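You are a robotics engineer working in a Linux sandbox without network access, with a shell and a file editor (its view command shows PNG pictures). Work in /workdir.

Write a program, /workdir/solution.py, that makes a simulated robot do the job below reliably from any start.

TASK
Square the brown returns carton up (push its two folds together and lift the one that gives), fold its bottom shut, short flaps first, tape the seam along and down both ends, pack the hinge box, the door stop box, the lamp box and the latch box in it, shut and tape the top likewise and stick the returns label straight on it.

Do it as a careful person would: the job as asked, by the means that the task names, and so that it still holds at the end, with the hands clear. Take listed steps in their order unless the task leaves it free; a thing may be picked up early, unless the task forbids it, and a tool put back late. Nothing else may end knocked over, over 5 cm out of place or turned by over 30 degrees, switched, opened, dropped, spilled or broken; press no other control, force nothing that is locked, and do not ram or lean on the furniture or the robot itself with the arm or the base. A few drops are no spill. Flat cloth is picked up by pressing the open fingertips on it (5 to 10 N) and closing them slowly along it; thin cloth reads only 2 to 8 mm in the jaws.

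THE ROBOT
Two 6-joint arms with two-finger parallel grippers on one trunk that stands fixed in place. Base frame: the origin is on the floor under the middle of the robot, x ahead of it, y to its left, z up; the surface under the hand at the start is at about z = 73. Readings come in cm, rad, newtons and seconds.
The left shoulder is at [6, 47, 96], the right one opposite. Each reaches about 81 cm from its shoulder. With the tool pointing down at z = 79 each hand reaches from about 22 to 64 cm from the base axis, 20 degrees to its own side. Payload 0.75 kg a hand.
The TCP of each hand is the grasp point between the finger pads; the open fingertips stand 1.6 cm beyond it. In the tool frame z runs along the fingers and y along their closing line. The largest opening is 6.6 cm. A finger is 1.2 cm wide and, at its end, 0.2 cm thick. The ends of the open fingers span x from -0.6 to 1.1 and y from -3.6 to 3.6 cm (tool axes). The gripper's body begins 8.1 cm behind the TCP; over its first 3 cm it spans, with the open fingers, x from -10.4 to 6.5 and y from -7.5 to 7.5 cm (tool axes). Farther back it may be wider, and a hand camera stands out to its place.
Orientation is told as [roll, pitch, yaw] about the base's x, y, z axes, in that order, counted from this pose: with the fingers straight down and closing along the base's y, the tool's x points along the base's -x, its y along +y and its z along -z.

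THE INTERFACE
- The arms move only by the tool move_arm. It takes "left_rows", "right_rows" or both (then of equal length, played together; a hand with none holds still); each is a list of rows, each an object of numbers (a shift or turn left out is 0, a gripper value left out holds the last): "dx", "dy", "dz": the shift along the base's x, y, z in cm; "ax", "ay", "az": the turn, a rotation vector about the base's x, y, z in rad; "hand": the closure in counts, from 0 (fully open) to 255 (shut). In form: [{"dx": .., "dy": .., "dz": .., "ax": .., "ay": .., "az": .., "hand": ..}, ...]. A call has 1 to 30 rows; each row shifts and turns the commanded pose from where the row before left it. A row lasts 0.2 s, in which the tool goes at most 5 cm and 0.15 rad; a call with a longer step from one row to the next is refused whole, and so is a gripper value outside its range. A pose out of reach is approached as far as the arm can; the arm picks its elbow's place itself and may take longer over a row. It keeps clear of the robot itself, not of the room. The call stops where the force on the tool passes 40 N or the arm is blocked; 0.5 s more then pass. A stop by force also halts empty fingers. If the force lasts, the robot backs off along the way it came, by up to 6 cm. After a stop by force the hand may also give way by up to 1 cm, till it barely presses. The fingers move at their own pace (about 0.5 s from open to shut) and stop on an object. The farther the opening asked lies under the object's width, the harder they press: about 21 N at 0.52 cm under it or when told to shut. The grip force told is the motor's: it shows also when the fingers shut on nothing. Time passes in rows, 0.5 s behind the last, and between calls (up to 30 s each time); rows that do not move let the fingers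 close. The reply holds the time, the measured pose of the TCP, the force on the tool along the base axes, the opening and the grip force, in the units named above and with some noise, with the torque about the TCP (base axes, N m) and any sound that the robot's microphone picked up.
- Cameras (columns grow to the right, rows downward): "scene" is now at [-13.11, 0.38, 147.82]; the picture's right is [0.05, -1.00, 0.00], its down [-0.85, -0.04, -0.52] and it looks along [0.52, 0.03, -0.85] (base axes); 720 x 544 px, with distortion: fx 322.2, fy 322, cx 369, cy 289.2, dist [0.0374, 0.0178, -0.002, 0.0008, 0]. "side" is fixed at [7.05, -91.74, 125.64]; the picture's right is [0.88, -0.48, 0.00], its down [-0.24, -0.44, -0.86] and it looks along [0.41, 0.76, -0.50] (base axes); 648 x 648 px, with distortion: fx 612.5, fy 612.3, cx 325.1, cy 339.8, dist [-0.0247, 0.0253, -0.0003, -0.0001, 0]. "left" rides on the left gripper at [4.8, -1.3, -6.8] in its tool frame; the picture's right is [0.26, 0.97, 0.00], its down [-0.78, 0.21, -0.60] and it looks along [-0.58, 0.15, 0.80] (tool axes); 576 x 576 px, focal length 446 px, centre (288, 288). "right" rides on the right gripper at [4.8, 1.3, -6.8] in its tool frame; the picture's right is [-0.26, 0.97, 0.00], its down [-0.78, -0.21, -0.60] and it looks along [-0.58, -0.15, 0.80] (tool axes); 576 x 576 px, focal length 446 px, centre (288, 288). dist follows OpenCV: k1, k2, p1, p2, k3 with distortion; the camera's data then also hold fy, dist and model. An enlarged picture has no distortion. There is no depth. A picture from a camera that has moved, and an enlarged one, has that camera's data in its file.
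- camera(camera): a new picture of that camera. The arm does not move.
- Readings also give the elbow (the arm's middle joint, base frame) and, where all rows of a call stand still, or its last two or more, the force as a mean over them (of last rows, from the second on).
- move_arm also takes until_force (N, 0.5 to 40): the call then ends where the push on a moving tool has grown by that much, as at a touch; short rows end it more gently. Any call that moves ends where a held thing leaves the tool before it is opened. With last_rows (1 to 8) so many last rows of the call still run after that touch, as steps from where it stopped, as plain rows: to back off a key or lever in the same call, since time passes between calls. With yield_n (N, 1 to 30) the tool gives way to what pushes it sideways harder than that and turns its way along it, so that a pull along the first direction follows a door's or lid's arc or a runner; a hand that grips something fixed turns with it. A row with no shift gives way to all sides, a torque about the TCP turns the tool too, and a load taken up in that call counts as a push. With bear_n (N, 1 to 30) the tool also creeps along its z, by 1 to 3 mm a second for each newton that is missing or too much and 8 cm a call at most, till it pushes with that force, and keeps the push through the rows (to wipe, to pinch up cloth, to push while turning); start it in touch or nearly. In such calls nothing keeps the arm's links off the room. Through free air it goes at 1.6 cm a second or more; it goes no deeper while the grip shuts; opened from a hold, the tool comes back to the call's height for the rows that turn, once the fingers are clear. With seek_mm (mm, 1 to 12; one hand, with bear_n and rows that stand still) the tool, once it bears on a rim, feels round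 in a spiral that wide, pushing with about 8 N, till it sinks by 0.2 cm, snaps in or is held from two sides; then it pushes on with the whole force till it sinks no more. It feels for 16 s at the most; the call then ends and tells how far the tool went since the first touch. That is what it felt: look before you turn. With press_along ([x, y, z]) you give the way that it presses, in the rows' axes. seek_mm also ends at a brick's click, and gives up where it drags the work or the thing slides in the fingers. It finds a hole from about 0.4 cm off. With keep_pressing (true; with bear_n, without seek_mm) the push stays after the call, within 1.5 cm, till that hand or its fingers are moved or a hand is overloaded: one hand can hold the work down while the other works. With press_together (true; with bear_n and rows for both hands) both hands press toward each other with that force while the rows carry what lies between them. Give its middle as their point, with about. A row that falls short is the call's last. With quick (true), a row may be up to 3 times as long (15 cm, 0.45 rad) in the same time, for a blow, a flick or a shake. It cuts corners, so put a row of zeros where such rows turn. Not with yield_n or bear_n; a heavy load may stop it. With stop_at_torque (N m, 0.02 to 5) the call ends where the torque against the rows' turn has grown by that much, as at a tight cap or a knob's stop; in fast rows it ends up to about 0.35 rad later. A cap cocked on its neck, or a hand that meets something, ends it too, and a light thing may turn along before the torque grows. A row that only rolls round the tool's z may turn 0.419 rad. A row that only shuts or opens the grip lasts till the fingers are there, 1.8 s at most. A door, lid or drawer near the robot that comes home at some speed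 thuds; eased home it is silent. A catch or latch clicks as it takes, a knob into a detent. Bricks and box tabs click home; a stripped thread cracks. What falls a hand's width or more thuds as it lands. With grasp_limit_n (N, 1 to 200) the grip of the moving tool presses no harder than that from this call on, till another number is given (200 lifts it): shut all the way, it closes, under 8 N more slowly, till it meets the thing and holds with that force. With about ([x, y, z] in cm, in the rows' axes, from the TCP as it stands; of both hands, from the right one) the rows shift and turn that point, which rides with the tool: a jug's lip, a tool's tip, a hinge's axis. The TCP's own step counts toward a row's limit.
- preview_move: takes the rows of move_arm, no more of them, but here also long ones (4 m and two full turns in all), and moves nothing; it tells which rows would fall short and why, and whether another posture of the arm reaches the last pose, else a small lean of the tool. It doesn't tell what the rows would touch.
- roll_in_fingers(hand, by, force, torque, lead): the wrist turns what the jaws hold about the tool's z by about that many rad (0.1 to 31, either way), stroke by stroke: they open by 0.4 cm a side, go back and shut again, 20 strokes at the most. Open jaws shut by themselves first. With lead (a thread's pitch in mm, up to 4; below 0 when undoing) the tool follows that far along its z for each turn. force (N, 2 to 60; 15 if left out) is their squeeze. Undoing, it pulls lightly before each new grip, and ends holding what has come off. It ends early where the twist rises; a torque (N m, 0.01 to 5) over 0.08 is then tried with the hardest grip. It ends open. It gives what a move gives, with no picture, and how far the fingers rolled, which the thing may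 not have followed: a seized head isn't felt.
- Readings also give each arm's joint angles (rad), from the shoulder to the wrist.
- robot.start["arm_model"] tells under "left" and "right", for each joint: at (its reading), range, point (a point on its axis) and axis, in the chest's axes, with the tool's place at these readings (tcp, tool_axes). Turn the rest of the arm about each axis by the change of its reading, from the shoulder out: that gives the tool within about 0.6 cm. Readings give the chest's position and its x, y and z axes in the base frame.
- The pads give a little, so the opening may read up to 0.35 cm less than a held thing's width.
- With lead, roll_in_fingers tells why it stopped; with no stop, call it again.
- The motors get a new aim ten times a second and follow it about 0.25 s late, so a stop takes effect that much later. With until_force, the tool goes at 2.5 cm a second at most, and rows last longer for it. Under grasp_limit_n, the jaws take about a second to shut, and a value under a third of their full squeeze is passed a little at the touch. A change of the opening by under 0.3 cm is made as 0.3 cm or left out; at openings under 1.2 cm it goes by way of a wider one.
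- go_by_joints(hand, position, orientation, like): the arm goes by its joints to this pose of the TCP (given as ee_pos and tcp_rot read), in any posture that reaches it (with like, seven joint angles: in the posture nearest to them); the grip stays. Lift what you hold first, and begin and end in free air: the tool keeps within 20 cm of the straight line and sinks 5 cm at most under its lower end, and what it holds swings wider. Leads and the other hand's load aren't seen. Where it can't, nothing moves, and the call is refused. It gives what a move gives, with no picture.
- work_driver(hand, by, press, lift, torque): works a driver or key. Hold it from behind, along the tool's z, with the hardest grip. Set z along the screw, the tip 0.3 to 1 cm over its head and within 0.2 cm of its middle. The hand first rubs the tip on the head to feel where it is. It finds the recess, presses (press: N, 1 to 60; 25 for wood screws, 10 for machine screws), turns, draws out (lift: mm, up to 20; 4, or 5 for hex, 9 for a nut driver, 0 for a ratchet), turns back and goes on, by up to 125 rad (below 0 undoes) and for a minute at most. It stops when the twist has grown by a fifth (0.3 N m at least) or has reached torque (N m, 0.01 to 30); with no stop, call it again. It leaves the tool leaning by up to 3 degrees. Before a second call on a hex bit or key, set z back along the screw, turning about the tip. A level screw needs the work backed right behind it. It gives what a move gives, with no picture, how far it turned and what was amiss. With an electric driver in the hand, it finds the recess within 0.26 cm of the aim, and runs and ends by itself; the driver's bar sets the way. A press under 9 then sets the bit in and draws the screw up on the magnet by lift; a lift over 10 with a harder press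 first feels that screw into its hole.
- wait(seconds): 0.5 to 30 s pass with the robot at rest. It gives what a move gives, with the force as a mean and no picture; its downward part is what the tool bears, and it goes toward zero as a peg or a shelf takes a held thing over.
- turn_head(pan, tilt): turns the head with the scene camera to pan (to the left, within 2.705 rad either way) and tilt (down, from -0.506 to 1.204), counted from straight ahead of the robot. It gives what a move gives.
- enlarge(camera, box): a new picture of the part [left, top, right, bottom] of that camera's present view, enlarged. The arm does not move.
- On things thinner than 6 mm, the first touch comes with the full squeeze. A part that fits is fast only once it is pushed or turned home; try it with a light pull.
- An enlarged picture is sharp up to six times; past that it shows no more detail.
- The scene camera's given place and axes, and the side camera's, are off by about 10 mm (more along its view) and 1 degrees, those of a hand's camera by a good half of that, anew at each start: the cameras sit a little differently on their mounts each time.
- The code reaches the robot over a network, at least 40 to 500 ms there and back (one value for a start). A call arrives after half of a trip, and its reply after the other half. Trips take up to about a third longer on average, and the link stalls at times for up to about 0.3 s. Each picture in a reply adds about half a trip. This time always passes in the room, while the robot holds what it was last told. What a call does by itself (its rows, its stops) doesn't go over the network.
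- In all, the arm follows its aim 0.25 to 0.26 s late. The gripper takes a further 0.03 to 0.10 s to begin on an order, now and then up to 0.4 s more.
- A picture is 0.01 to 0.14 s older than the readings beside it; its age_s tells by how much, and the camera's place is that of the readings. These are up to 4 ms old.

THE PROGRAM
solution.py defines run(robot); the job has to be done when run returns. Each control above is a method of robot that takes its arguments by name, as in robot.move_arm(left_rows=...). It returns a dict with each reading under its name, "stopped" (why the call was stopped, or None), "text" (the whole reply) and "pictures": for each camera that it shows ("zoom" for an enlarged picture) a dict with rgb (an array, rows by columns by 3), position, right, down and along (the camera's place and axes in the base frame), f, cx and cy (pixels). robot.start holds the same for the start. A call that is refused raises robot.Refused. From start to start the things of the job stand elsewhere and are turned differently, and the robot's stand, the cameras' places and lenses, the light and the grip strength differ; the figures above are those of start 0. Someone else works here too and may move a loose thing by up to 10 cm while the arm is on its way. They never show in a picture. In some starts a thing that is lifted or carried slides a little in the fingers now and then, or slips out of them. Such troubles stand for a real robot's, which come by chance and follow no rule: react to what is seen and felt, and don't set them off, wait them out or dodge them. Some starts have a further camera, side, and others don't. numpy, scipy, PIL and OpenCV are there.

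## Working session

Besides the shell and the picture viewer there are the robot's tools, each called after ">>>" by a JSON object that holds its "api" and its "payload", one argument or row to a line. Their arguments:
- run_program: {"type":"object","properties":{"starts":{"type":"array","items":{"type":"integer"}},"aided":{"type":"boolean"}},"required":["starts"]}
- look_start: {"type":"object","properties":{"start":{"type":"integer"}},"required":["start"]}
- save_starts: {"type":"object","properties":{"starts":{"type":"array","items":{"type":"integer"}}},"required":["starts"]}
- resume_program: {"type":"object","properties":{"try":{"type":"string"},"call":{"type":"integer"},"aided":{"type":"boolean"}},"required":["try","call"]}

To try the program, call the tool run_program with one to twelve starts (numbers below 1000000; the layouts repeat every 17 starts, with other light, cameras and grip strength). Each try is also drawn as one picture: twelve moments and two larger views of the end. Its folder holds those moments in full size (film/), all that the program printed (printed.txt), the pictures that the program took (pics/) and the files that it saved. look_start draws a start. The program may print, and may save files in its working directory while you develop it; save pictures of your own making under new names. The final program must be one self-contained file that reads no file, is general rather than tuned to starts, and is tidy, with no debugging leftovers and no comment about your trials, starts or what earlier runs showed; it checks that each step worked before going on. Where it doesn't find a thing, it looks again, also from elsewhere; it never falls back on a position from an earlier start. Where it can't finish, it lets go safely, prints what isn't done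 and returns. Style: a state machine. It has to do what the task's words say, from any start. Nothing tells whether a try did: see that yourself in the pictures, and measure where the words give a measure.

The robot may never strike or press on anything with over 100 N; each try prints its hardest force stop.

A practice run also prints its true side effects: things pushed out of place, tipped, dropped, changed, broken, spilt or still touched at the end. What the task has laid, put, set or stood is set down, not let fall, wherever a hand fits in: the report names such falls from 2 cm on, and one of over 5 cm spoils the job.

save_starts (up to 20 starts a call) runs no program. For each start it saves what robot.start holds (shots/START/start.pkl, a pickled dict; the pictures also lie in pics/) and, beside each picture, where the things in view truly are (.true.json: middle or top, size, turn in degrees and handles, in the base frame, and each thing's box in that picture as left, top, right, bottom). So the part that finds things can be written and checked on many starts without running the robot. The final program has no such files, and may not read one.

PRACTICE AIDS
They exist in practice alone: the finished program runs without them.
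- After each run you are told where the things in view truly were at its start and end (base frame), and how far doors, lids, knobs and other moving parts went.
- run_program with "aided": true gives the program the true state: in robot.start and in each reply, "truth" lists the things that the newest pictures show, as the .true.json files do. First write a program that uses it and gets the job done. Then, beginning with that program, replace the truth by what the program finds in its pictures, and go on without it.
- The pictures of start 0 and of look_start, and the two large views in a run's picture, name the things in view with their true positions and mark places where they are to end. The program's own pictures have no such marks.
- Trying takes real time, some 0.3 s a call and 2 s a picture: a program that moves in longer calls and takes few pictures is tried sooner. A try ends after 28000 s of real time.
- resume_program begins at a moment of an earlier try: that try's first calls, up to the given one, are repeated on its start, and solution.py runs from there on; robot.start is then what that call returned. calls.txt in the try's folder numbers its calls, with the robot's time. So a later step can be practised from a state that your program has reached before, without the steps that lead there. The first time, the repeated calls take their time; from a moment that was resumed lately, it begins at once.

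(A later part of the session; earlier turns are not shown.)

```bash
cd /workdir && cat dev/lib0.py
```

```text
import numpy as np, cv2, json, pickle
from scipy.spatial.transform import Rotation as Rot
np.set_printoptions(precision=2,suppress=True,linewidth=200)
DOWN=np.diag([-1.,1,-1])
def rv(v): return Rot.from_rotvec(v).as_matrix()
def rpy2R(r): return Rot.from_euler('xyz',r).as_matrix()@DOWN
def R2rpy(R): return Rot.from_matrix(R@DOWN).as_euler('xyz')
def unit(v):
    v=np.asarray(v,float); return v/np.linalg.norm(v)
def pose(r,h): return np.array(r[h+'_ee_pos']),rpy2R(r[h+'_tcp_rot'])
def show(r,tag=''):
    s=f"{tag} t={r['t']} stop={r['stopped']}"
    for h in('left','right'):
        s+=f"\n   {h[0]} p{r[h+'_ee_pos']} r{r[h+'_tcp_rot']} F{r[h+'_force']} T{r[h+'_ft_torque']} w{r[h+'_gripper_width']} g{r[h+'_grasp_force']}"
    print(s)
def proj(c,P):
    P=np.atleast_2d(P)-c['position']
    x=P@c['right'];y=P@c['down'];z=P@c['along']
    x=x/z;y=y/z
    if 'dist' in c:
        k1,k2,p1,p2,k3=c['dist'];r2=x*x+y*y;g=1+k1*r2+k2*r2*r2+k3*r2**3
        x,y=x*g+2*p1*x*y+p2*(r2+2*x*x),y*g+p1*(r2+2*y*y)+2*p2*x*y
    return np.stack([c['f']*x+c['cx'],c.get('fy',c['f'])*y+c['cy']],-1)
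def zoom(robot,cam,P,rad,c=None):
    c=c or robot.start['pictures'][cam]
    uv=proj(c,P)[0]; s=c['f']*rad/np.linalg.norm(np.array(P)-c['position'])
    H,W=c['rgb'].shape[:2]
    return robot.enlarge(camera=cam,box=[int(max(0,uv[0]-s)),int(max(0,uv[1]-s)),int(min(W,uv[0]+s)),int(min(H,uv[1]+s))])
def s1(r,h,tag=''):
    print(f"{tag} t={r['t']} {h[0]} p{r[h+'_ee_pos']} r{r[h+'_tcp_rot']} F{r[h+'_force']} T{r[h+'_ft_torque']} w{r[h+'_gripper_width']} g{r[h+'_grasp_force']} {(r['stopped'] or '')[11:75]}")
SH={'left':np.array([6,47,96.]),'right':np.array([6,-47,96.])}
QLO=np.array([-3.05,-1.81,0.035,-3.05,-1.83,-3.05]);QHI=np.array([3.05,1.22,3.10,3.05,2.19,3.05])
def Rz(a): return rv([0,0,a])
def Ry(a): return rv([0,a,0])
def Rx(a): return rv([a,0,0])
def fk(h,q):
    s=1 if h=='right' else -1
    A=Rz(s*q[0])@Ry(q[1]); e=SH[h]+A@[6,0,30.]
    B=A@Ry(q[2]); w=e+B@[0,0,30.]
    R=B@Rz(s*q[3])@Ry(q[4])@Rz(s*q[5])
    return w+20*R[:,2],R,e,w
def ik(h,p,R):
    s=1 if h=='right' else -1
    w=np.asarray(p)-20*R[:,2]-SH[h]; d=np.linalg.norm(w); L=30.594
    if d>L+30-0.02: return []
    q1=np.arctan2(w[1],w[0]); el=np.arctan2(np.hypot(w[0],w[1]),w[2])
    q2=el-np.arccos(np.clip((L*L+d*d-900)/(2*L*d),-1,1))-0.1974
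    q3=np.pi-np.arccos(np.clip((L*L+900-d*d)/(2*L*30),-1,1))+0.1974
    M=(Rz(q1)@Ry(q2+q3)).T@R
    out=[]
    for sg in(1,-1):
        q5=sg*np.arccos(np.clip(M[2,2],-1,1))
        q4=np.arctan2(sg*M[1,2],sg*M[0,2]); q6=np.arctan2(sg*M[2,1],-sg*M[2,0])
        q=np.array([s*q1,q2,q3,s*q4,q5,s*q6])
        if (q>QLO).all() and (q<QHI).all(): out.append(q)
    return out
def q6(r,h): return np.delete(np.array(r[h+'_joint angles']),2)
def frame(z,y):
    z=unit(z); y=np.asarray(y,float); y=unit(y-z*(y@z)); return np.stack([np.cross(y,z),y,z],1)
def lg(R): return Rot.from_matrix(R).as_rotvec()
class Bot:
    def __init__(s,robot):
        s.robot=robot; r=robot.start
        if 'left_ee_pos' not in r: r=robot.wait(seconds=0.5)
        s.r=r; s.cmd={h:pose(r,h) for h in SH}; s.side=None; s.verbose=True
        if 'CMD0' in globals(): s.cmd={h:(np.array(p),Rot.from_matrix(R).as_matrix()) for h,(p,R) in CMD0.items()}
    def pose(s,h): return pose(s.r,h)
    def rows(s,h,way,v,w):
        p,R=s.cmd[h]; out=[]
        for p1,R1 in way:
            p1=p if p1 is None else np.asarray(p1,float); R1=R if R1 is None else R1
            a=lg(R1@R.T); n=max(1,int(np.ceil(max(np.linalg.norm(p1-p)/v,np.linalg.norm(a)/w)-1e-6)))
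            out.append((p1-p,a,n)); p,R=p1,R1
        return out
    def move(s,left=None,right=None,v=2.5,w=0.1,tag='',still=0,**kw):
        ways={h:x for h,x in(('left',left),('right',right)) if x is not None}
        ways={h:([x] if isinstance(x,tuple) else x) for h,x in ways.items()}
        seg={h:s.rows(h,x,v,w) for h,x in ways.items()}
        m=max(len(x) for x in seg.values()); rows={h:[] for h in seg}
        for i in range(m):
            n=max(x[i][2] for x in seg.values() if i<len(x))
            for h,x in seg.items():
                d,a=(x[i][0],x[i][1]) if i<len(x) else (np.zeros(3),np.zeros(3))
                rows[h]+=[np.r_[d/n,a/n]]*n
        for h in rows: rows[h]+=[np.zeros(6)]*still
        N=len(next(iter(rows.values())))
        for i in range(0,N,30):
            s.r=s.robot.move_arm(**{h+'_rows':[dict(zip(('dx','dy','dz','ax','ay','az'),map(float,x))) for x in rr[i:i+30]] for h,rr in rows.items()},**kw)
            for h,rr in rows.items():
                p,R=s.cmd[h]
                for x in rr[i:i+30]: p=p+x[:3]; R=rv(x[3:])@R
                s.cmd[h]=(p,R)
                if s.r['stopped'] or 'bear_n' in kw or 'yield_n' in kw: s.cmd[h]=s.pose(h)
            s.note()
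            if s.r['stopped']: break
        if s.verbose:
            for h in rows: s1(s.r,h,tag)
            ex=[l for l in s.r['text'].split('\n') if not l.startswith(('t:','left_','right_','chest','head','left joints','right joints','stopped'))]
            if ex: print('    !',ex)
        return s.r['stopped']
    def by(s,h,d,**kw): return s.move(**{h:(s.cmd[h][0]+np.asarray(d,float),None)},**kw)
    def go(s,h,p,R,q=None,tag='go'):
        kw={} if q is None else {'like':[float(x) for x in np.insert(q,2,0)]}
        s.r=s.robot.go_by_joints(hand=h,position=[float(x) for x in p],orientation=[float(x) for x in R2rpy(R)],**kw)
        s.cmd[h]=(np.array(p,float),R)
        if s.r['stopped']: s.cmd[h]=s.pose(h)
        s.note()
        if s.verbose: s1(s.r,h,tag)
    def note(s):
        with open('hist.pkl','ab') as f: pickle.dump((dict(s.cmd),{k:v for k,v in s.r.items() if k not in('pictures','text')}),f)
    def reach(s,left=None,right=None,tol=0.2,n=3,**kw):
        goal={h:x for h,x in(('left',left),('right',right)) if x is not None}
        vb=s.verbose; s.verbose=False; s.move(**goal,**kw)
        for i in range(n):
            fix={h:(s.cmd[h][0]+p-s.pose(h)[0],None) for h,(p,R) in goal.items() if np.linalg.norm(p-s.pose(h)[0])>tol}
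            if not fix: break
            s.move(**fix)
        s.verbose=vb
        for h in goal:
            if vb: s1(s.r,h,kw.get('tag','')+f' reach{i} {s.pose(h)[0]-goal[h][0]}')
    def track(s,h,way,tol=.5,n=3,lim=(3,1.5),v=1.5,off=None,tag='track'):
        "way: (pose, force); closed loop on the measured place"
        vb=s.verbose; s.verbose=False; off=np.zeros(3) if off is None else off
        for (p,R),F in way:
            for i in range(n):
                c=give(h,(p,R),F); st=s.move(**{h:(c[0]+off,c[1])},v=v)
                err=p-s.pose(h)[0]; off=off+.8*err
                off[:2]*=min(1,lim[0]/(np.linalg.norm(off[:2])+1e-9)); off[2]=np.clip(off[2],-lim[1],lim[1])
                if np.linalg.norm(err)<tol: break
            s1(s.r,h,f'{tag} {i} err{err} off{off}')
        s.verbose=vb; return off
    def grip(s,h,c,n=1,**kw):
        s.r=s.robot.move_arm(**{h+'_rows':[{'hand':c}]*n},**kw)
        if s.verbose: s1(s.r,h,'grip')
    def wait(s,t=0.5): s.r=s.robot.wait(seconds=t)
    def snap(s,P=None,rad=20,cam='side'):
        if P is None: return s.robot.camera(camera=cam)
        if cam=='side':
            if s.side is None: s.side=s.robot.start.get('pictures',{}).get('side') or s.robot.camera(camera='side')['pictures']['side']
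            c=s.side
        else:
            if getattr(s,'scene',None) is None: s.scene=s.robot.camera(camera='scene')['pictures']['scene']
            c=s.scene
        return zoom(s.robot,cam,P,rad,c)
def tr(r,names=None):
    T={t['name'].replace('brown returns carton','C'):t for t in r.get('truth',[])}
    out=[]
    for n,t in T.items():
        if names and not any(k in n for k in names): continue
        if 'moves' in t: out.append(''.join(w[0].upper() if i==0 else w[0] for i,w in enumerate(n[2:].split()[:2]))+f":{t['now']:.0f}")
        elif 'inside' not in n: out.append(f"{n}:{t['centre']} y{t['yaw']} t{t['tilt']} z{t['foot_top_z']} {t.get('handles','')}")
    print('   T',' '.join(sorted(out))); return T
_log=open('log.txt','w')
def print(*a,**k):
    _log.write(' '.join(map(str,a))+'\n'); _log.flush()
X,Y,Z=np.eye(3)
ROLLER=np.array([23.35,-3.3,0])
def gun_R(d,th):
    th=np.radians(th); d=unit(d); u=np.cos(th)*d-np.sin(th)*Z; w=np.cross(Z,d); return np.stack([u,np.cross(w,u),w],1)
def gun_tool(c,G,al,tcp=(4.5,0,-0.7)):
    a=np.radians(al); u,v,w=G.T
    return np.asarray(c)+G@(np.array(tcp)-ROLLER),frame(np.cos(a)*u-np.sin(a)*w,v)
def tip(pt,R): return np.asarray(pt,float)-1.6*R[:,2],R
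def sn(a): return np.sin(np.radians(a))
def cs(a): return np.cos(np.radians(a))
def ftip(pt,R,side,wd=6.6): return np.asarray(pt,float)-1.6*R[:,2]-side*wd/2*R[:,1],R
def tool(az,tilt,roll):
    h=np.array([cs(az),sn(az),0]); z=sn(tilt)*h-cs(tilt)*Z
    return frame(z,np.cross(Z,h))@Rz(np.radians(roll))
def cart(T):
    C=np.array(T['C']['centre']); C[2]=73; e=Rz(np.radians(T['C']['yaw']))@X
    return C,e,np.cross(Z,e),T['C']['yaw']
def tru(r): return {t['name'].replace('brown returns carton','C'):t for t in r.get('truth',[])}
def ang(r):
    T=tru(r)
    for k in('C left wall','C right wall'):
        if k in T: return T[k]['now']
    return 180-T['C back wall']['now'] if 'C back wall' in T else None
def bye(robot): robot.turn_head(pan=2.5,tilt=-0.4)
def follow(h,q,poses):
    "smallest distance to a joint limit along the path from posture q; None where it cannot be followed"
    m=9; p,R=fk(h,q)[:2]
    for p1,R1 in poses:
        a=lg(R1@R.T); n=int(max(np.linalg.norm(p1-p)/1.5,np.linalg.norm(a)/0.05))+1
        for f in np.arange(1,n+1)/n:
            s=ik(h,p+(p1-p)*f,rv(a*f)@R)
            if not s: return None
            q1=min(s,key=lambda x:abs(x-q).max())
            if abs(q1-q).max()>0.9: return None
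            q=q1; m=min(m,(q-QLO).min(),(QHI-q).min())
        p,R=p1,R1
    return m
def gop(b,h,poses,tag='gop'):
    c=[(follow(h,q,poses[1:]),i,q) for i,q in enumerate(ik(h,*poses[0]))]
    print(tag,h,[(m if m is None else round(m,2),q) for m,i,q in c])
    c=[x for x in c if x[0] is not None]
    b.go(h,*poses[0],q=max(c)[2],tag=tag)
def dump(r):
    for n,t in tru(r).items():
        if n[0]=='C': print('     ',n,{k:v for k,v in t.items() if k not in('name','box','moves','shut_open','size')})
def stand(r):
    "standing carton from the truth: corners L, A, R, B on the bench, wall angle"
    T=tru(r); th=ang(r)
    C=np.array(T['C']['centre']); e=Rz(np.radians(T['C']['yaw']))@X
    for k in('C front bottom flap','C back bottom flap'):
        if k in T: a=np.array(T[k]['axis']); a[2]=0; e=unit(a)*np.sign(a@e)
    up=T['C inside']['top'][2]>C[2]
    m=np.cross(Z,e)*(1 if up else -1); C=C*[1,1,0]+.17*m; d=cs(th)*e+sn(th)*m
    return C-12*e,C+12*e,C+12*e+17*d,C-12*e+17*d,th,e,m
def azi(v): return np.degrees(np.arctan2(v[1],v[0]))
def hd(a): return np.array([cs(a),sn(a),0])
KJ=np.array([85,270,200,55,75,22.])
def jac(h,q,pt=None):
    s=1 if h=='right' else -1
    A=Rz(s*q[0]); A2=A@Ry(q[1]); B=A2@Ry(q[2]); C=B@Rz(s*q[3]); p,R,e,w=fk(h,q); pt=p if pt is None else pt
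    ax=[s*Z,A@Y,A@Y,s*B@Z,C@Y,s*R@Z]; o=[SH[h],SH[h],e,w,w,w]
    return np.array([np.r_[np.cross(a,(pt-x)/100),a] for a,x in zip(ax,o)]).T
def give(h,pose,F,pt=None):
    "command that makes the hand push with F (at pt) while it stands at pose"
    p,R=pose; q=ik(h,p,R)
    if not q: return pose
    d=jac(h,q[0])@((jac(h,q[0],pt)[:3].T@np.asarray(F,float))/KJ)
    return p+100*d[:3],rv(d[3:])@R
def jpath(h,q0,q1,step=0.12):
    n=int(abs(q1-q0).max()/step)+1
    return [fk(h,q0+(q1-q0)*f)[:2] for f in np.arange(1,n+1)/n]
def gunpose(r):
    t=tru(r).get('blue tape gun')
    return None if t is None else (np.array(t['centre']),np.array(t['handles'][0]),t['yaw'],t['tilt'])
from scipy.optimize import least_squares
def gunframe(r,G0,cl=(9.35,1.8,0)):
    c,h,yaw,tilt=gunpose(r)
    def f(x):
        G=rv(x)@G0; u=G[:,0]
        return np.r_[(G@cl-(c-h))/.06,(np.degrees(np.arccos(G[2,2]))-tilt)/.4,(u[1]*cs(yaw)-u[0]*sn(yaw))/.01,x/.15]
    G=rv(least_squares(f,np.zeros(3)).x)@G0
    return h+G@ROLLER,G
class Gun:
    "roller place and gun axes in the tool frame"
    def __init__(s,b,al=39.5,tcp=(4.5,0,.8)):
        s.b=b; p,R=gun_tool(np.zeros(3),np.eye(3),al,tcp); R=R@Rz(np.pi); s.c=-R.T@p; s.G=R.T
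    def see(s,r):
        p,R=s.b.pose('right'); return gunframe(r,R@s.G)
    def cal(s,r):
        p,R=s.b.pose('right'); c,G=s.see(r); s.c=R.T@(c-p); s.G=R.T@G
    def tool(s,c,G):
        R=G@s.G.T; return c-R@s.c,R
    def now(s):
        p,R=s.b.pose('right'); return p+R@s.c,R@s.G
class Taper:
    def __init__(s,b,top=91.8):
        robot=b.robot; s.b=b; r0=b.snap(); s.g=Gun(b); s.top=top; s.off=[np.zeros(3),np.zeros(3)]
        r=robot.camera(camera='scene'); s.g.cal(r if gunpose(r) else r0); s.locate(r)
        p,R=b.pose('right'); pc,Rc=b.cmd['right']; s.off=[pc+Rc@s.g.c-p-R@s.g.c,lg(Rc@R.T)]
    def locate(s,r):
        L,A,R_,B,th,e,m=stand(r); s.Cc=(L+R_)/2; s.e=e; s.m=m; s.F=np.stack([e,m,Z])
    def P(s,a,t,z): return s.Cc+a*s.e+t*s.m+(s.top+z)*Z
    def look(s,tag,a=12,rad=11,cam='side'):
        r=s.b.snap(s.P(a,0,0),rad,cam); T=tru(r); F=s.F
        if gunpose(r):
            c,G=s.g.see(r); o=s.P(0,0,0)
            print('    ',tag,'roller',F@(c-o),'pred',F@(s.g.now()[0]-o),'th %.0f'%np.degrees(np.arctan2(-G[2,0],G[:,0]@-s.e)),'w',F@G[:,2],'F',F@s.b.r['right_force'],'w',s.b.r['right_gripper_width'])
        tr(r,['C']); return r
    def go(s,a,z,th,Fo=(0,0),n=0,free=(1,1,1),t=0,v=.8):
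        c=s.P(a,t,z); G=gun_R(-s.e,th); off=s.off; F=s.F; b=s.b; b.verbose=False
        for i in range(n+1):
            if i:
                c1,G1=s.g.now(); off[0]+=.8*F.T@((F@(c-c1))*free); off[1]+=.8*lg(G@G1.T)
            b.move(right=give('right',s.g.tool(c+off[0],rv(off[1])@G),-Fo[0]*s.e-Fo[1]*Z,c),v=v,w=.05)
            ex=[l for l in b.r['text'].split('\n') if not l.startswith(('t:','left_','right_','chest','head','left joints','right joints'))]
            if ex: print('    !',a,z,th,ex)
        b.verbose=True
```

```bash
cd /workdir && cat dev/e2.py dev/e2_turn2.py; cat dev/geo.py; cat dev/cam.py; cat mont.py
```

```text
def run(robot):
  try:
    robot=Spy(robot); a=Arms(robot)
    robot.camera(camera='scene'); T=robot.T
    a.grip(LEFT,OPEN)
    def carton():
        e=heading(T['C']['yaw']); m=np.cross(Z,e); return level(np.array(T['C']['centre'])-8.6*m),e,m
    def things():
        c,e,m=carton(); return [block((36.4,18.5,73.6),(20,15,1.2),-95),block((54.5,15.7,76.7),(12,12,7.6)),block((43.5,-57,76),(30,12,6),10),block(c+82.5*Z,(24.4,17.4,19),azimuth(e))]
    S=np.array([31,-3,BENCH])
    for name,s,t in(('hinge box',-5.2,3.2),('door stop box',-5.2,-3.2),('lamp box',2,3.3),('latch box',2,-3.2)):
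        B=T[name]; H=B['size'][2]; foot=Pose(level(B['centre'],B['foot_top_z'][0]),turn(Z,B['yaw'])); up=max(2.3,H-1.8)
        stage=Pose(S,turn(Z,-60)); opts=[]
        for f in(0,180):
            g=Pose(foot.p+up*Z,tool(B['yaw']+f,12)); end=Pose(S+(up+.1)*Z,tool(-60,12)); way=[g.shifted(8*Z),g,g.shifted(8*Z)]
            opts.append((a.best_posture(LEFT,way+[end.shifted(8*Z),end])[1],way,end))
        _,way,end=max(opts,key=lambda o:o[0])
        a.travel(LEFT,way+[end.shifted(8*Z),end],things()); a.reach(left=way[1]); a.grip(LEFT,SHUT,limit=10); st(a,LEFT,'grip'); print(a.reply['left_grasp_force'])
        a.glide(left=[way[2],end.shifted(8*Z),end.shifted(Z)]); st(a,LEFT); a.settle(LEFT); a.glide(left=end.shifted(-.1*Z),step=.5); a.grip(LEFT,OPEN); a.glide(left=end.shifted(9*Z))
        a.travel(LEFT,Pose(np.array([32,25,95.]),tool(-40,15)),things()); snap(robot,S,15,'scene',(name,))
        robot.camera(camera='scene'); B=T[name]; tilt=28 if s<0 else 5; up=max(2.5,H-1.6); az=wrap(B['yaw']-120,180)+120
        g=Pose(level(B['centre'],BENCH+up),tool(az,tilt)); c,e,m=carton(); sg=np.sign(t)
        F=Pose(c+s*e+t*m+(73.75+up+.55)*Z,turn(e,16*sg)@tool(azimuth(-e),tilt)); print('lean',F.R[:,2]@m*sg)
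        F0=F.shifted(-m*((F.at((0,0,-9.4))-c)@m)); rail=np.array([F0.at((x,y,-8.1)) for x in(-3.6,3) for y in(-7.5,7.5)])
        lo=rail[(rail-c)@m*sg<0,2].min(); hi=rail[(rail-c)@m*sg>0,2].min(); print('rail',lo,hi,(F0.p-c)@m)
        path=[F0.shifted((95+up-F0.p[2])*Z),F0.shifted(.8*sg*m+(93-lo)*Z),F0.shifted(.8*sg*m+(90.5-lo)*Z),F0.shifted(-.8*sg*m+(92.8-hi)*Z),F0.shifted(-.8*sg*m+(90.5-hi)*Z),F0.shifted(Z)]
        a.travel(RIGHT,[g.shifted(8*Z),g,g.shifted(20*Z)]+path,things()); a.reach(right=g); a.grip(RIGHT,SHUT,limit=10); st(a,RIGHT,'grip')
        a.reach(right=[g.shifted(20*Z),path[0]]); a.glide(right=path[1:],step=1.2); st(a,RIGHT,'in')
        a.glide(right=F0.shifted(-.1*Z),step=.5); st(a,RIGHT,'down'); w=a.opening(RIGHT)
        a.grip(RIGHT,255*(1-(w+1.3)/6.6)); a.glide(right=[F0.shifted(8*Z),F0.shifted(19*Z)]); snap(robot,c+82*Z,18,'scene',(name,'C')); robot.camera(camera='right'); a.grip(RIGHT,OPEN)
        print('   in carton',np.array([e,m,Z])@(np.array(T[name]['centre'])-carton()[0]))
        a.travel(RIGHT,Pose(np.array([38,-35,102.]),tool(90,15)),things())
  except Exception: print(traceback.format_exc())
def run(robot):
  try:
    robot=Spy(robot); a=Arms(robot) if 'left_ee_pos' in robot.start else None
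    if a is None: robot.start=robot.wait(seconds=.5); a=Arms(robot)
    robot.camera(camera='scene'); T=robot.T
    e=heading(T['C']['yaw']); m=np.cross(Z,e); C=np.array(T['C']['centre'])
    things=[block((36.4,18.5,76),(20,15,6.5),-95),block((54.5,15.7,76.7),(12,12,7.6)),block((43.5,-57,76),(30,12,6),10)]
    lying=[block(level(C-4.1*m,81.8),(24.4,19,17.5),azimuth(e))]
    a.travel(LEFT,Pose(np.array([32,30,100.]),tool(-30,25)),things+lying); st(a,LEFT)
    a.grip(RIGHT,OPEN)
    E=C-13.55*m; c1=np.array([41,-25,0.]); e1=heading(-62); m1=np.cross(Z,e1)
    hold0=Pose(E,np.stack([e,m,Z],1)); hold1=Pose(c1+8.5*m1+92.1*Z,turn(e1,-90)@np.stack([e1,m1,Z],1))
    best=None
    for skew in(0,-15,-30):
      for roll in(90,-90):
        g=tip(E+2.4*m,tool(azimuth(m)+skew,90,roll)); rel=hold0.inverse()@g; g=g.turned(e,-15,g.p)
        way=[g.back(5),g]+[hold0.toward(hold1,f).shifted((2+3.5*sin(180*f))*Z)@rel for f in np.linspace(.15,1,7)]+[hold1@rel]
        q,w=a.best_posture(RIGHT,way)
        print(skew,roll,q,w,None if q is None else a.space(RIGHT,things+lying).room(q))
        if q is not None and(best is None or w+skew*.002>best[0]): best=(w+skew*.002,way)
    way=best[1]
    a.travel(RIGHT,way,things+lying); st(a,RIGHT)
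    a.reach(right=way[1]); a.grip(RIGHT,SHUT); st(a,RIGHT); snap(robot,c1+85*Z,26)
    a.glide(right=way[2:6]); snap(robot,c1+85*Z,26)
    a.glide(right=way[6:-1]); snap(robot,c1+85*Z,26)
    a.reach(right=way[-1],step=.7); st(a,RIGHT); snap(robot,c1+85*Z,26)
    a.grip(RIGHT,OPEN); a.glide(right=way[-1].shifted(6*Z)); snap(robot,c1+85*Z,26); st(a,RIGHT)
  except Exception: print(traceback.format_exc())
import numpy as np, cv2, itertools
from scipy.spatial import ConvexHull
import builtins
_src=open('/workdir/dev/lib0.py').read().replace("_log=open('log.txt','w')","").replace("def print(*a,**k):","def _p(*a,**k):")
exec(_src)
def boxpts(lo,hi): return np.array(list(itertools.product(*zip(lo,hi))),float)
def grip_parts(h,wd=0):
    P={}
    for s in(1,-1):
        a=wd/2
        P['f%d'%s]=np.array([[x,s*y,z] for z,xs,ys in((1.6,(-0.5,0.7),(a,a+0.2)),(-5.3,(-2.7,2.7),(a+0.45,a+2.4)),(-8.1,(-2,2),(a+0.6,a+2.4))) for x in xs for y in ys])
    P['rail']=boxpts([-3.6,-7.5,-10.7],[3,7.5,-8.1])
    sg=1 if h=='right' else -1
    P['cam']=np.array([[5.2+dx,sg*1.4+y,-7.9+dz] for dx,dz in((1.3,0),(0,1.3),(-1.3,0),(0,-1.3)) for y in(-1.1,1.1)])
    P['d405']=np.array([[x,y,z] for x,z in((-10.4,-9.5),(-11.6,-12),(-7,-14.5),(-4,-14),(-4,-11.5)) for y in(-2.2,2.2)])
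    P['wrist']=boxpts([-3.3,-3.3,-21.5],[3.3,3.3,-10.7])
    return P
def link(a,b,r):
    d=unit(b-a); s=unit(np.cross(d,[0,0,1.])) if abs(d[2])<.99 else X; t=np.cross(d,s)
    return np.array([p+i*r*s+j*r*t for p in(a,b) for i in(-1,1) for j in(-1,1)])
def arm_parts(h,p,R,wd=0):
    P={h[0]+'.'+k:p+v@R.T for k,v in grip_parts(h,wd).items()}
    q=ik(h,p,R)
    if q:
        _,_,e,w=fk(h,q[0]); P[h[0]+'.fore']=link(e,w,2.6); P[h[0]+'.upper']=link(SH[h],e,2.6)
    return P
def gun_parts(c,G):
    a=np.linspace(0,2*np.pi,14,endpoint=False); cyl=lambda u,v,r,w0,w1:np.array([[u+r*np.cos(t),v+r*np.sin(t),w] for t in a for w in(w0,w1)])
    P={'handle':boxpts([-6,-1,-1.6],[6,1,1.6]),'roll':cyl(13.3,3.25,5.3,-2.6,2.6),'roller':cyl(23.5,-2.7,1.2,-2.6,2.6),
       'blade':boxpts([22.1,-1.4,-2.5],[22.5,-0.2,2.5]),'plate':np.array([[u,v,w] for u,v in((4,-1.3),(4,3.7),(14,5),(23.5,-2),(23.5,-3.4),(19,-2.3)) for w in(-2.9,-2.7)])}
    return {'g.'+k:np.asarray(c)+(v-ROLLER)@G.T for k,v in P.items()}
def obb(c,size,yaw): return np.asarray(c)+boxpts(-np.array(size)/2,np.array(size)/2)@Rz(np.radians(yaw)).T
def dist(A,B):
    "distance between two convex hulls (Gilbert iterations), 0 when they overlap"
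    v=A.mean(0)-B.mean(0)
    for _ in range(80):
        w=A[np.argmin(A@v)]-B[np.argmax(B@v)]; d=v-w; dd=d@d
        if v@v<1e-4 : return 0.
        if v@d<=2e-3*(v@v) or dd<1e-9: break
        v=v-min(1,(v@d)/dd)*d
    n=unit(v); return max(0.,(A@n).min()-(B@n).max())
def clear(PA,PB,skip=(),top=3,lim=6):
    out=[]
    for a,A in PA.items():
        for b,B in PB.items():
            if any(i in a and j in b for i,j in skip): continue
            gap=np.maximum(A.min(0)-B.max(0),B.min(0)-A.max(0)).max()
            if gap<lim: out.append((round(dist(A,B),1),a,b))
    return sorted(out)[:top]
WORLD={'table':boxpts([22,-75,68],[100,55,73]),'plat':boxpts([-20,-62,70],[17,62,83.3])}
def draw(parts,az,el,centre=(38,-20,90),s=6,size=(520,460)):
    f=-np.array([cs(el)*cs(az),cs(el)*sn(az),sn(el)]); r=unit(np.cross(f,Z)); d=np.cross(f,r)
    im=np.full((size[1],size[0],3),255,np.uint8); zb=np.full(im.shape[:2],1e9); yy,xx=np.mgrid[:size[1],:size[0]]
    col={'l':(90,160,90),'r':(100,120,200),'g':(230,140,40),'c':(190,150,100),'t':(235,225,200),'p':(120,120,120)}
    for k,V in parts.items():
        H=ConvexHull(V,qhull_options='QJ'); Q=(V-centre)@np.stack([r,d,f],1); Q[:,:2]=Q[:,:2]*s+np.array(size)/2
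        for t,eq in zip(H.simplices,H.equations):
            if eq[:3]@f>=-1e-3: continue
            m=np.zeros(zb.shape,np.uint8); cv2.fillConvexPoly(m,np.round(Q[t,:2]).astype(np.int32),1)
            try: co=np.linalg.solve(np.c_[Q[t,:2],np.ones(3)],Q[t,2])
            except Exception: continue
            z=np.clip(co[0]*xx+co[1]*yy+co[2],Q[t,2].min(),Q[t,2].max()); m=(m>0)&(z<zb); zb[m]=z[m]
            im[m]=np.array(col.get(k[0],(200,80,160)))*(0.65+0.35*eq[:3]@unit([-.4,-.3,.85]))
    return im
def carton_parts(C,e,H=10.1,long=(0,0),short=(0,0),under=False):
    "upright carton; C = middle of its floor; flap angles 0 = straight up, 90 = shut"
    n=np.cross(Z,e); F=np.stack([e,n,Z],1); top=H+(8.5 if under else 0); P={}
    for s in(1,-1):
        P['c.lw%d'%s]=boxpts([-12,s*8.5-.17,0],[12,s*8.5+.17,top]); P['c.sw%d'%s]=boxpts([s*12-.17,-8.5,0],[s*12+.17,8.5,top-.3])
        a=long[s<0]; P['c.lf%d'%s]=np.array([[x,s*(8.5-l*sn(a)+t*cs(a)),top+l*cs(a)+t*sn(a)] for x in(-11.8,11.8) for l in(0,8.5) for t in(-.17,.17)])
        a=short[s<0]; P['c.sf%d'%s]=np.array([[s*(12-l*sn(a)+t*cs(a)),y,top-.35+l*cs(a)+t*sn(a)] for y in(-8.1,8.1) for l in(0,8.5) for t in(-.17,.17)])
    return {k:np.asarray(C)+v@F.T for k,v in P.items()}
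def slab(o,a,b,t=0.17):
    nn=unit(np.cross(a,b)); return np.array([o+i*a+j*b+k*t*nn for i in(0,1) for j in(0,1) for k in(-1,1)])
def carton(C,e,n,th=90,**fl):
    "C = middle of the front wall, e left->right, n bottom->top; flaps Lb,Rb,Fb,Bb,Lt.. in degrees inward"
    C=np.asarray(C,float); m=np.cross(e,n); d=cs(th)*e+sn(th)*m; di=sn(th)*e-cs(th)*m
    W={'F':(C-12*e,24*e,m,5.05),'B':(C-12*e+17*d,24*e,-m,5.05),'L':(C-12*e,17*d,di,4.7),'R':(C+12*e,17*d,-di,4.7)}; P={}
    for k,(o,a,i,hh) in W.items():
        P['c.%sw'%k]=slab(o-hh*n,a,2*hh*n); u=unit(a)
        for s,t in((-1,'b'),(1,'t')):
            an=fl.get(k+t,0); P['c.'+k+t]=slab(o+s*hh*n+0.35*u,a-0.7*u,8.5*(cs(an)*s*n+sn(an)*i))
    return P
def tool(az,tilt,roll):
    "az: heading of the tool's z (deg), tilt from straight down; roll 0: closing level with D405 up, 180: hand camera up, +-90: closing upright"
    h=np.array([cs(az),sn(az),0]); z=sn(tilt)*h-cs(tilt)*Z
    return frame(z,np.cross(Z,h))@Rz(np.radians(roll))
import numpy as np, json, cv2
from PIL import Image
def load(path):
    c=json.load(open(path.replace('.png','.json')))
    for k in('position','right','down','along','dist'):
        if k in c: c[k]=np.array(c[k],float)
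    c['rgb']=np.array(Image.open(path).convert('RGB'))
    return c
def proj(c,P):
    P=np.atleast_2d(P)-c['position']
    x=P@c['right'];y=P@c['down'];z=P@c['along']
    x=x/z;y=y/z
    if 'dist' in c:
        k1,k2,p1,p2,k3=c['dist'];r2=x*x+y*y;g=1+k1*r2+k2*r2*r2+k3*r2**3
        x,y=x*g+2*p1*x*y+p2*(r2+2*x*x),y*g+p1*(r2+2*y*y)+2*p2*x*y
    return np.stack([c['f']*x+c['cx'],c.get('fy',c['f'])*y+c['cy']],-1)
def ray(c,uv):
    uv=np.atleast_2d(np.array(uv,float))
    K=np.array([[c['f'],0,c['cx']],[0,c.get('fy',c['f']),c['cy']],[0,0,1]])
    n=cv2.undistortPoints(uv[:,None],K,c.get('dist',np.zeros(5)))[:,0]
    d=n[:,:1]*c['right']+n[:,1:]*c['down']+c['along']
    return d/np.linalg.norm(d,axis=1,keepdims=True)
def hit(c,uv,z):
    d=ray(c,uv); return c['position']+d*((z-c['position'][2])/d[:,2])[:,None]
def ortho(c,x0,x1,y0,y1,z,s=20):
    xs=np.arange(x1,x0,-1/s);ys=np.arange(y1,y0,-1/s)
    X,Y=np.meshgrid(xs,ys,indexing='ij')
    uv=proj(c,np.stack([X.ravel(),Y.ravel(),np.full(X.size,z)],1)).reshape(*X.shape,2).astype(np.float32)
    return cv2.remap(c['rgb'],uv[...,0],uv[...,1],cv2.INTER_CUBIC)
import sys
from PIL import Image, ImageDraw
def mont(ims,out,cols=3,w=None,labels=None):
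    ims=[Image.open(i).convert('RGB') if isinstance(i,str) else (i if isinstance(i,Image.Image) else Image.fromarray(i)) for i in ims]
    if w: ims=[i.resize((w,int(i.height*w/i.width)),Image.LANCZOS) for i in ims]
    W=max(i.width for i in ims);H=max(i.height for i in ims)
    rows=(len(ims)+cols-1)//cols
    M=Image.new('RGB',(W*cols,H*rows))
    for k,i in enumerate(ims):
        M.paste(i,(k%cols*W,k//cols*H))
        if labels: ImageDraw.Draw(M).text((k%cols*W+3,k//cols*H+3),str(labels[k]),fill=(255,255,0))
    M.save(out)
if __name__=='__main__':
    out,cols,w=sys.argv[1],int(sys.argv[2]),int(sys.argv[3])
    mont(sys.argv[4:],out,cols,w or None,[a.split('/')[-1] for a in sys.argv[4:]])
```

```bash
cd /workdir && for r in 018 023 025 028 035 039 041; do echo "##### $r"; f=$(ls runs/${r}_*/solution.py | head -1); awk '/^def run\(/{p=1} p' $f | cut -c1-330; done
```

```text
##### 018
def run(robot):
    b=Bot(robot); b.verbose=False
    C,e,n,az=cart(tru(robot.start)); L=C-12*e; A=C+12*e
    RL=tool(az,28,90); RR=tool(az+180,9,180)
    b.grip('left',255)
    b.go('left',*tip(L-2*e+12*Z,RL)); b.go('right',*tip(A+19*e+12*Z,RR))
    b.reach(left=tip(L-0.9*e+2*Z,RL),right=tip(A+18.6*e+2*Z,RR))
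    b.move(left=(b.cmd['left'][0]-2.8*Z,None),right=(b.cmd['right'][0]-1.5*Z,None),v=0.5)
    def rep(tag):
        F=np.array([e,n,Z]); T=tru(b.r); (pl,Rl),(pr,Rr)=b.pose('left'),b.pose('right')
        print(tag,'th',ang(b.r),'L',F@(pl+1.6*Rl[:,2]-L),F@b.r['left_force'],'R',F@(pr+1.6*Rr[:,2]-A-17*e),F@b.r['right_force'],'t %.0f %.0f'%(np.degrees(np.arccos(-Rl[2,2])),np.degrees(np.arccos(-Rr[2,2]))),(b.r['stopped'] or '')[:40])
    rep('down'); pl=b.pose('left')[0]
    b.by('right',-3*e,v=0.4); rep('push')
    for i in range(6):
        b.move(right=(b.cmd['right'][0]-0.8*e+(74.95-b.pose('right')[0][2])*0.7*Z,None),left=(b.cmd['left'][0]+(pl-b.pose('left')[0])*[1,1,0],None),v=0.3); rep('push')
        if np.array(b.r['right_force'])@e>22 or ang(b.r)>5: break
    b.snap(L+1*Z,4,'side')
    p0=b.cmd['right'][0]
    arc=lambda a:(p0-17*(1-cs(a))*e+17*sn(a)*Z,None)
    for a in(3,6,10,14):
        b.move(right=arc(a),v=0.3); rep('lift')
    b.snap(L+1*Z,4,'side')
##### 023
def run(robot):
    b=Bot(robot); b.verbose=False; b.snap()
    T=tr(robot.camera(camera='scene'),['C']); C,e,n,az=cart(T)
    b.verbose=True
    E=C+9*e-13.55*n; R=tool(az+90,0,-90)
    b.grip('right',255)
    gop(b,'right',[tip(E-1.6*n+14*Z,R),tip(E-1.6*n+3.8*Z,R)])
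    b.move(right=[tip(E-1.6*n+3.8*Z,R),tip(E+4.7*n+3.8*Z,R),tip(E+3*n+10*Z,R)],v=1.5)
    b.grip('right',0)
    T=tr(robot.camera(camera='scene'),['C']); C,e,n,az=cart(T)
    t0=40
    R=tool(az+90,t0,-90); E=C+8.5*e-13.55*n
    lo=lambda pt:ftip(pt,R,-np.sign(R[2,1]))
    p2=np.array([44,-22,103.])
    def up(p1,f): return p1+(p2-p1)*[f,f,np.sin(f*1.3)/np.sin(1.3)],tool(az+90,t0*(1-f)+5*f,-90)
    P=E+1.8*n+1.2*Z
    b.move(right=[lo(E-1*n+9*Z),lo(E-1*n+3.5*Z),lo(P)],v=1.5)
    tr(b.snap(E+5*Z,16),['C'])
    b.move(right=lo(P+.7*n+5*Z),v=1)
    tr(b.snap(E+5*Z,16),['C'])
    b.grip('right',255)
    tr(b.snap(E+5*Z,16),['C'])
    p1=b.cmd['right'][0]
    for f in(0.33,0.66,1):
        b.move(right=up(p1,f),v=1.5,w=0.06); r=b.snap(C+14*Z+8*e,28); tr(r,['C'])
    dump(r)
##### 025
def run(robot):
    b=Bot(robot); b.snap(); Cc=np.array([38,-20,0.])
    b.move(right=(b.cmd['right'][0]+[0,0,-2.4],None),left=(b.cmd['left'][0]+[0,0,-0.3],None),v=0.6,still=2)
    tr(b.snap(Cc+88*Z,26),['C'])
    for i in range(2):
        L,A,R_,B,th,e,m=stand(robot.camera(camera='scene')); print(L,A,R_,B,th,azi(e))
        b.by('left',e*np.radians(90-th)*11.5*1.1,v=0.6,still=2)
    L,A,R_,B,th,e,m=stand(robot.camera(camera='scene')); print(L,A,R_,B,th,azi(e))
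    tr(b.snap(Cc+88*Z,26),['C'])
    p,R=b.cmd['left']; P=p+1.6*R[:,2]; az=azi(R[:,2]); sd=-np.sign(R[2,1])
    q=ftip(P,R,sd)[0]-p
    b.r=robot.move_arm(left_rows=[dict(dx=q[0]/6,dy=q[1]/6,dz=q[2]/6,hand=255*(5-i)/6) for i in range(6)]); b.cmd['left']=(p+q,R)
    tr(b.snap(Cc+88*Z,26),['C'])
    for t in(45,30,18):
        b.move(left=ftip(P,tool(azi(e),t,90),sd),v=0.8,w=0.05,still=2); tr(b.snap(Cc+88*Z,26),['C'])
##### 028
def run(robot):
    b=Bot(robot); b.snap(); Cc=np.array([38,-20,0.])
    L,A,R_,B,th,e,m=stand(robot.camera(camera='scene')); print(th)
    b.by('left',-16*e+6*Z,v=1.5);  print(stand(robot.camera(camera='scene'))[4])
    b.grip('right',0); print(stand(robot.camera(camera='scene'))[4])
    b.by('right',5*Z); b.move(right=(np.array([42,-46,110.]),tool(40,30,-90)))
    L,A,R_,B,th,e,m=stand(robot.camera(camera='scene')); print(L,A,R_,B,th,azi(e))
    Cc=(L+R_)/2
    def arc(s,a,r=6.3,back=0): return tip(Cc-s*12*e+91.25*Z+r*(sn(a)*s*e+cs(a)*Z)+(.5+back)*(-cs(a)*s*e+sn(a)*Z),tool(azi(s*e),58,0))
    gop(b,'left',[arc(1,0,7,8),arc(1,0),arc(1,45),arc(1,90)])
    gop(b,'right',[arc(-1,0,15,12),arc(-1,0),arc(-1,45),arc(-1,90)])
    b.move(left=arc(1,0,6.3,4),right=arc(-1,0,6.3,4))
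    print(stand(robot.camera(camera='scene')))
    for a in(0,15,30,50,70,90,110):
        s=b.move(left=[arc(1,max(0,a-10)),arc(1,a)],right=[arc(-1,max(0,a-10)),arc(-1,a)],v=.7,still=2); tr(b.snap(Cc+90*Z,22),['C'])
        if s: return
    b.move(left=arc(1,0,9,2),right=arc(-1,0,9,2),v=1); tr(b.snap(Cc+90*Z,22),['C'])
##### 035
def run(robot):
    b=Bot(robot); b.snap()
    for h,s in(('left',-1),('right',1)):
        L,A,R_,B,th,e,m=stand(robot.camera(camera='scene')); Cc=(L+R_)/2
        R=tool(azi(-s*e),50 if s>0 else 58,0); cp=R@[1.43,0,-.79]
        def ep(a,dz=0): return Cc+s*(12-8.5*sn(a))*e+(91.25+8.5*cs(a)+dz)*Z-cp,R
        if s>0: b.by(h,[0,-6,0])
        gop(b,h,[(ep(0,5)[0]+s*5*e,R),ep(0),ep(90)])
        b.reach(**{h:ep(0,2.5)}); o=b.cmd[h][0]-ep(0,2.5)[0]
        b.move(**{h:(ep(0,-1.5)[0]+o,None)},v=.3,until_force=4,tag='touch'); tr(b.snap(Cc+92*Z,22),['C'])
        o=b.cmd[h][0]-ep(0)[0]; print(o)
        for aa in((10,20),(30,40,50),(60,70,80,90,100 if s>0 else 90)):
            b.move(**{h:[(ep(a,-.3)[0]+o,None) for a in aa]},v=1); tr(b.snap(Cc+92*Z,22),['C'])
        if s>0: b.by(h,[0,0,14]); tr(b.snap(Cc+92*Z,22),['C'])
        else: b.move(left=[ep(40,2),(ep(0,3)[0]-8*e,R)]); tr(b.snap(Cc+92*Z,22),['C'])
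    L,A,R_,B,th,e,m=stand(robot.camera(camera='scene')); Cc=(L+R_)/2; s=1
    def pin(x,z,t=5): return tip(Cc-s*(11.83-x)*-e+(91.25+z)*Z,tool(azi(-s*e),t,90))
    gop(b,'right',[pin(-2,12),pin(1,5),pin(1,-2.8)])
    b.reach(right=pin(1.3,5)); o=b.cmd['right'][0]-pin(1.3,5)[0]
    P=lambda x,z:(pin(x,z)[0]+o,None)
    b.move(right=P(1.3,-2.5),v=1.5); tr(b.snap(Cc+90*Z,22),['C'])
    b.move(right=P(0.3,-2.5))
    for g in(190,220):
        b.grip('right',g); tr(b.snap(Cc+90*Z,22),['C'])
    b.grip('right',0)
    b.move(right=P(0.3,12),v=4); tr(b.snap(Cc+90*Z,22),['C'])
    for t in(1,2,4,8,16):
        b.wait(t); tr(robot.camera(camera='scene'),['C'])
##### 039
def run(robot):
    b=Bot(robot); b.snap()
    def see():
        global Cc,e,m,az
        L,A,R_,B,th,e,m=stand(robot.camera(camera='scene')); Cc=(L+R_)/2; az=azi(e)
    P=lambda s,t,z:Cc+s*e+t*m+(91.6+z)*Z
    look=lambda:tr(b.snap(Cc+92*Z,22),['C'])
    see()
    lp=lambda s,t,z:ftip(P(s,t,z),tool(az,60,0),-1)
    an=lambda a,t=-9.6,r=4.5:lp(-12+r*sn(a)-.7*cs(a),t,-.35+r*cs(a)+.7*sn(a))
    GL=lambda p,H,V:give('left',p,H*m-V*Z)
    b.move(left=lp(-16,-9.6,7))
    b.reach(left=an(25))
    b.move(left=[GL(an(a),0,f) for a,f in((50,3),(70,5),(90,7),(100,8))],v=1); look()
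    b.move(left=GL(an(100,-8.7),5,8),v=1)
    rp=lambda t,z,ro=0:ftip(P(-3.5,t,z),rv(np.radians(ro)*e)@tool(az+180,18,0),1)
    GR=lambda p,H,V:give('right',p,-H*m-V*Z)
    b.move(right=[(b.cmd['right'][0]+[0,-3,3],None),rp(11,13)])
    b.reach(right=rp(10.8,5.5)); look()
    b.move(right=[GR(rp(t,z),H,V) for t,z,H,V in((8.5,5.5,8,0),(5,5,10,2))],left=[GL(an(100,-8.7),H,8) for H in(8,9)],v=1); look()
    b.move(right=[GR(rp(t,z),H,V) for t,z,H,V in((2.6,3.6,7,4),(2.2,1.5,4,6))],left=[GL(an(100,-8.7),H,8) for H in(5,1)],v=1); look()
    b.move(right=[GR(rp(2.4,.2,-10),0,12)],v=1); look()
    b.move(left=[GL(an(100,-9.6),-3,4),an(60),lp(-7.5,-9.8,6)]); look()
    see()
    b.reach(left=lp(-6.5,-9.8,5.8))
    b.move(left=[GL(lp(-6.5,t,z),H,V) for t,z,H,V in((-8.5,5.8,8,0),(-5.3,5.3,12,2))],right=[GR(rp(2.4,.2,-10),H,12) for H in(3,6)],v=1); look()
    b.move(left=[GL(lp(-6.5,t,z),H,V) for t,z,H,V in((-3.3,3.6,10,4),(-3.3,1.5,6,7))],right=[GR(rp(2.4,.2,-10),H,12) for H in(4,2)],v=1); look()
    b.move(left=GL(lp(-6.5,-3.3,.6),3,18),v=1); look()
    b.by('right',[0,-2,12]); look()
##### 041
def run(robot):
    b=Bot(robot); b.snap()
    def see():
        global Cc,e,m,az
        L,A,R_,B,th,e,m=stand(robot.camera(camera='scene')); Cc=(L+R_)/2; az=azi(e)
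    P=lambda s,t,z:Cc+s*e+t*m+(91.6+z)*Z
    look=lambda:tr(b.snap(Cc+92*Z,22),['C'])
    see()
    lp=lambda s,t,z:ftip(P(s,t,z),tool(az,60,0),-1)
    GL=lambda p,H,V:give('left',p,H*m-V*Z)
    W=[(lp(-6.5,t,z),H*m-V*Z) for t,z,H,V in((-8,5.5,6,0),(-6.5,5.2,7,1),(-5,4.6,7,2),(-3.8,3.6,5,4),(-3.3,2.2,3,6))]
    off=b.track('left',W); look()
    c=GL(lp(-6.5,-3.3,.6),1,16); b.move(left=(c[0]+off*[.5,.5,0],c[1]),v=1); look()
    b.by('right',[0,-2,12]); look()
    b.by('right',[0,-22,0]); b.move(right=([36,-54,100],DOWN))
    T=tr(robot.camera(camera='right'),['gun']); g=T['blue tape gun']; print(g)
    G=Rz(np.radians(g['yaw'])); o=np.array(g['handles'][0]); print('local',(g['centre']-o)@G); o[2]=75.9
    h='right'; p,R=gun_tool(o+G@ROLLER,G,60,(4.8,0,-0.4)); z=R[:,2]
    b.move(right=(p-10*z,R))
    b.reach(right=(p-4*z,R)); b.move(right=(b.cmd[h][0]+4*z,None),v=1.5,still=2,tag='at')
    b.grip(h,255,3)
    b.by(h,[0,0,6],v=0.5,still=1,tag='lift')
    b.by(h,[0,0,22],v=1.5,tag='lift')
    GP=lambda s,z,th:gun_tool(P(s,0,z),gun_R(-e,th),52)
    print(follow(h,q6(b.r,h),[GP(20,0,70),GP(13,-5,70),GP(13,1,70),GP(0,1,90)]))
    b.move(right=GP(20,0,70),v=1.5,w=.06)
    b.reach(right=GP(16,-5,70)); T=tr(b.snap(P(12,0,5),26),['gun']); b.snap(cam='right')
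    g=T['blue tape gun']; print('nominal handle',P(16,0,-5)-gun_R(-e,70)@ROLLER)
```

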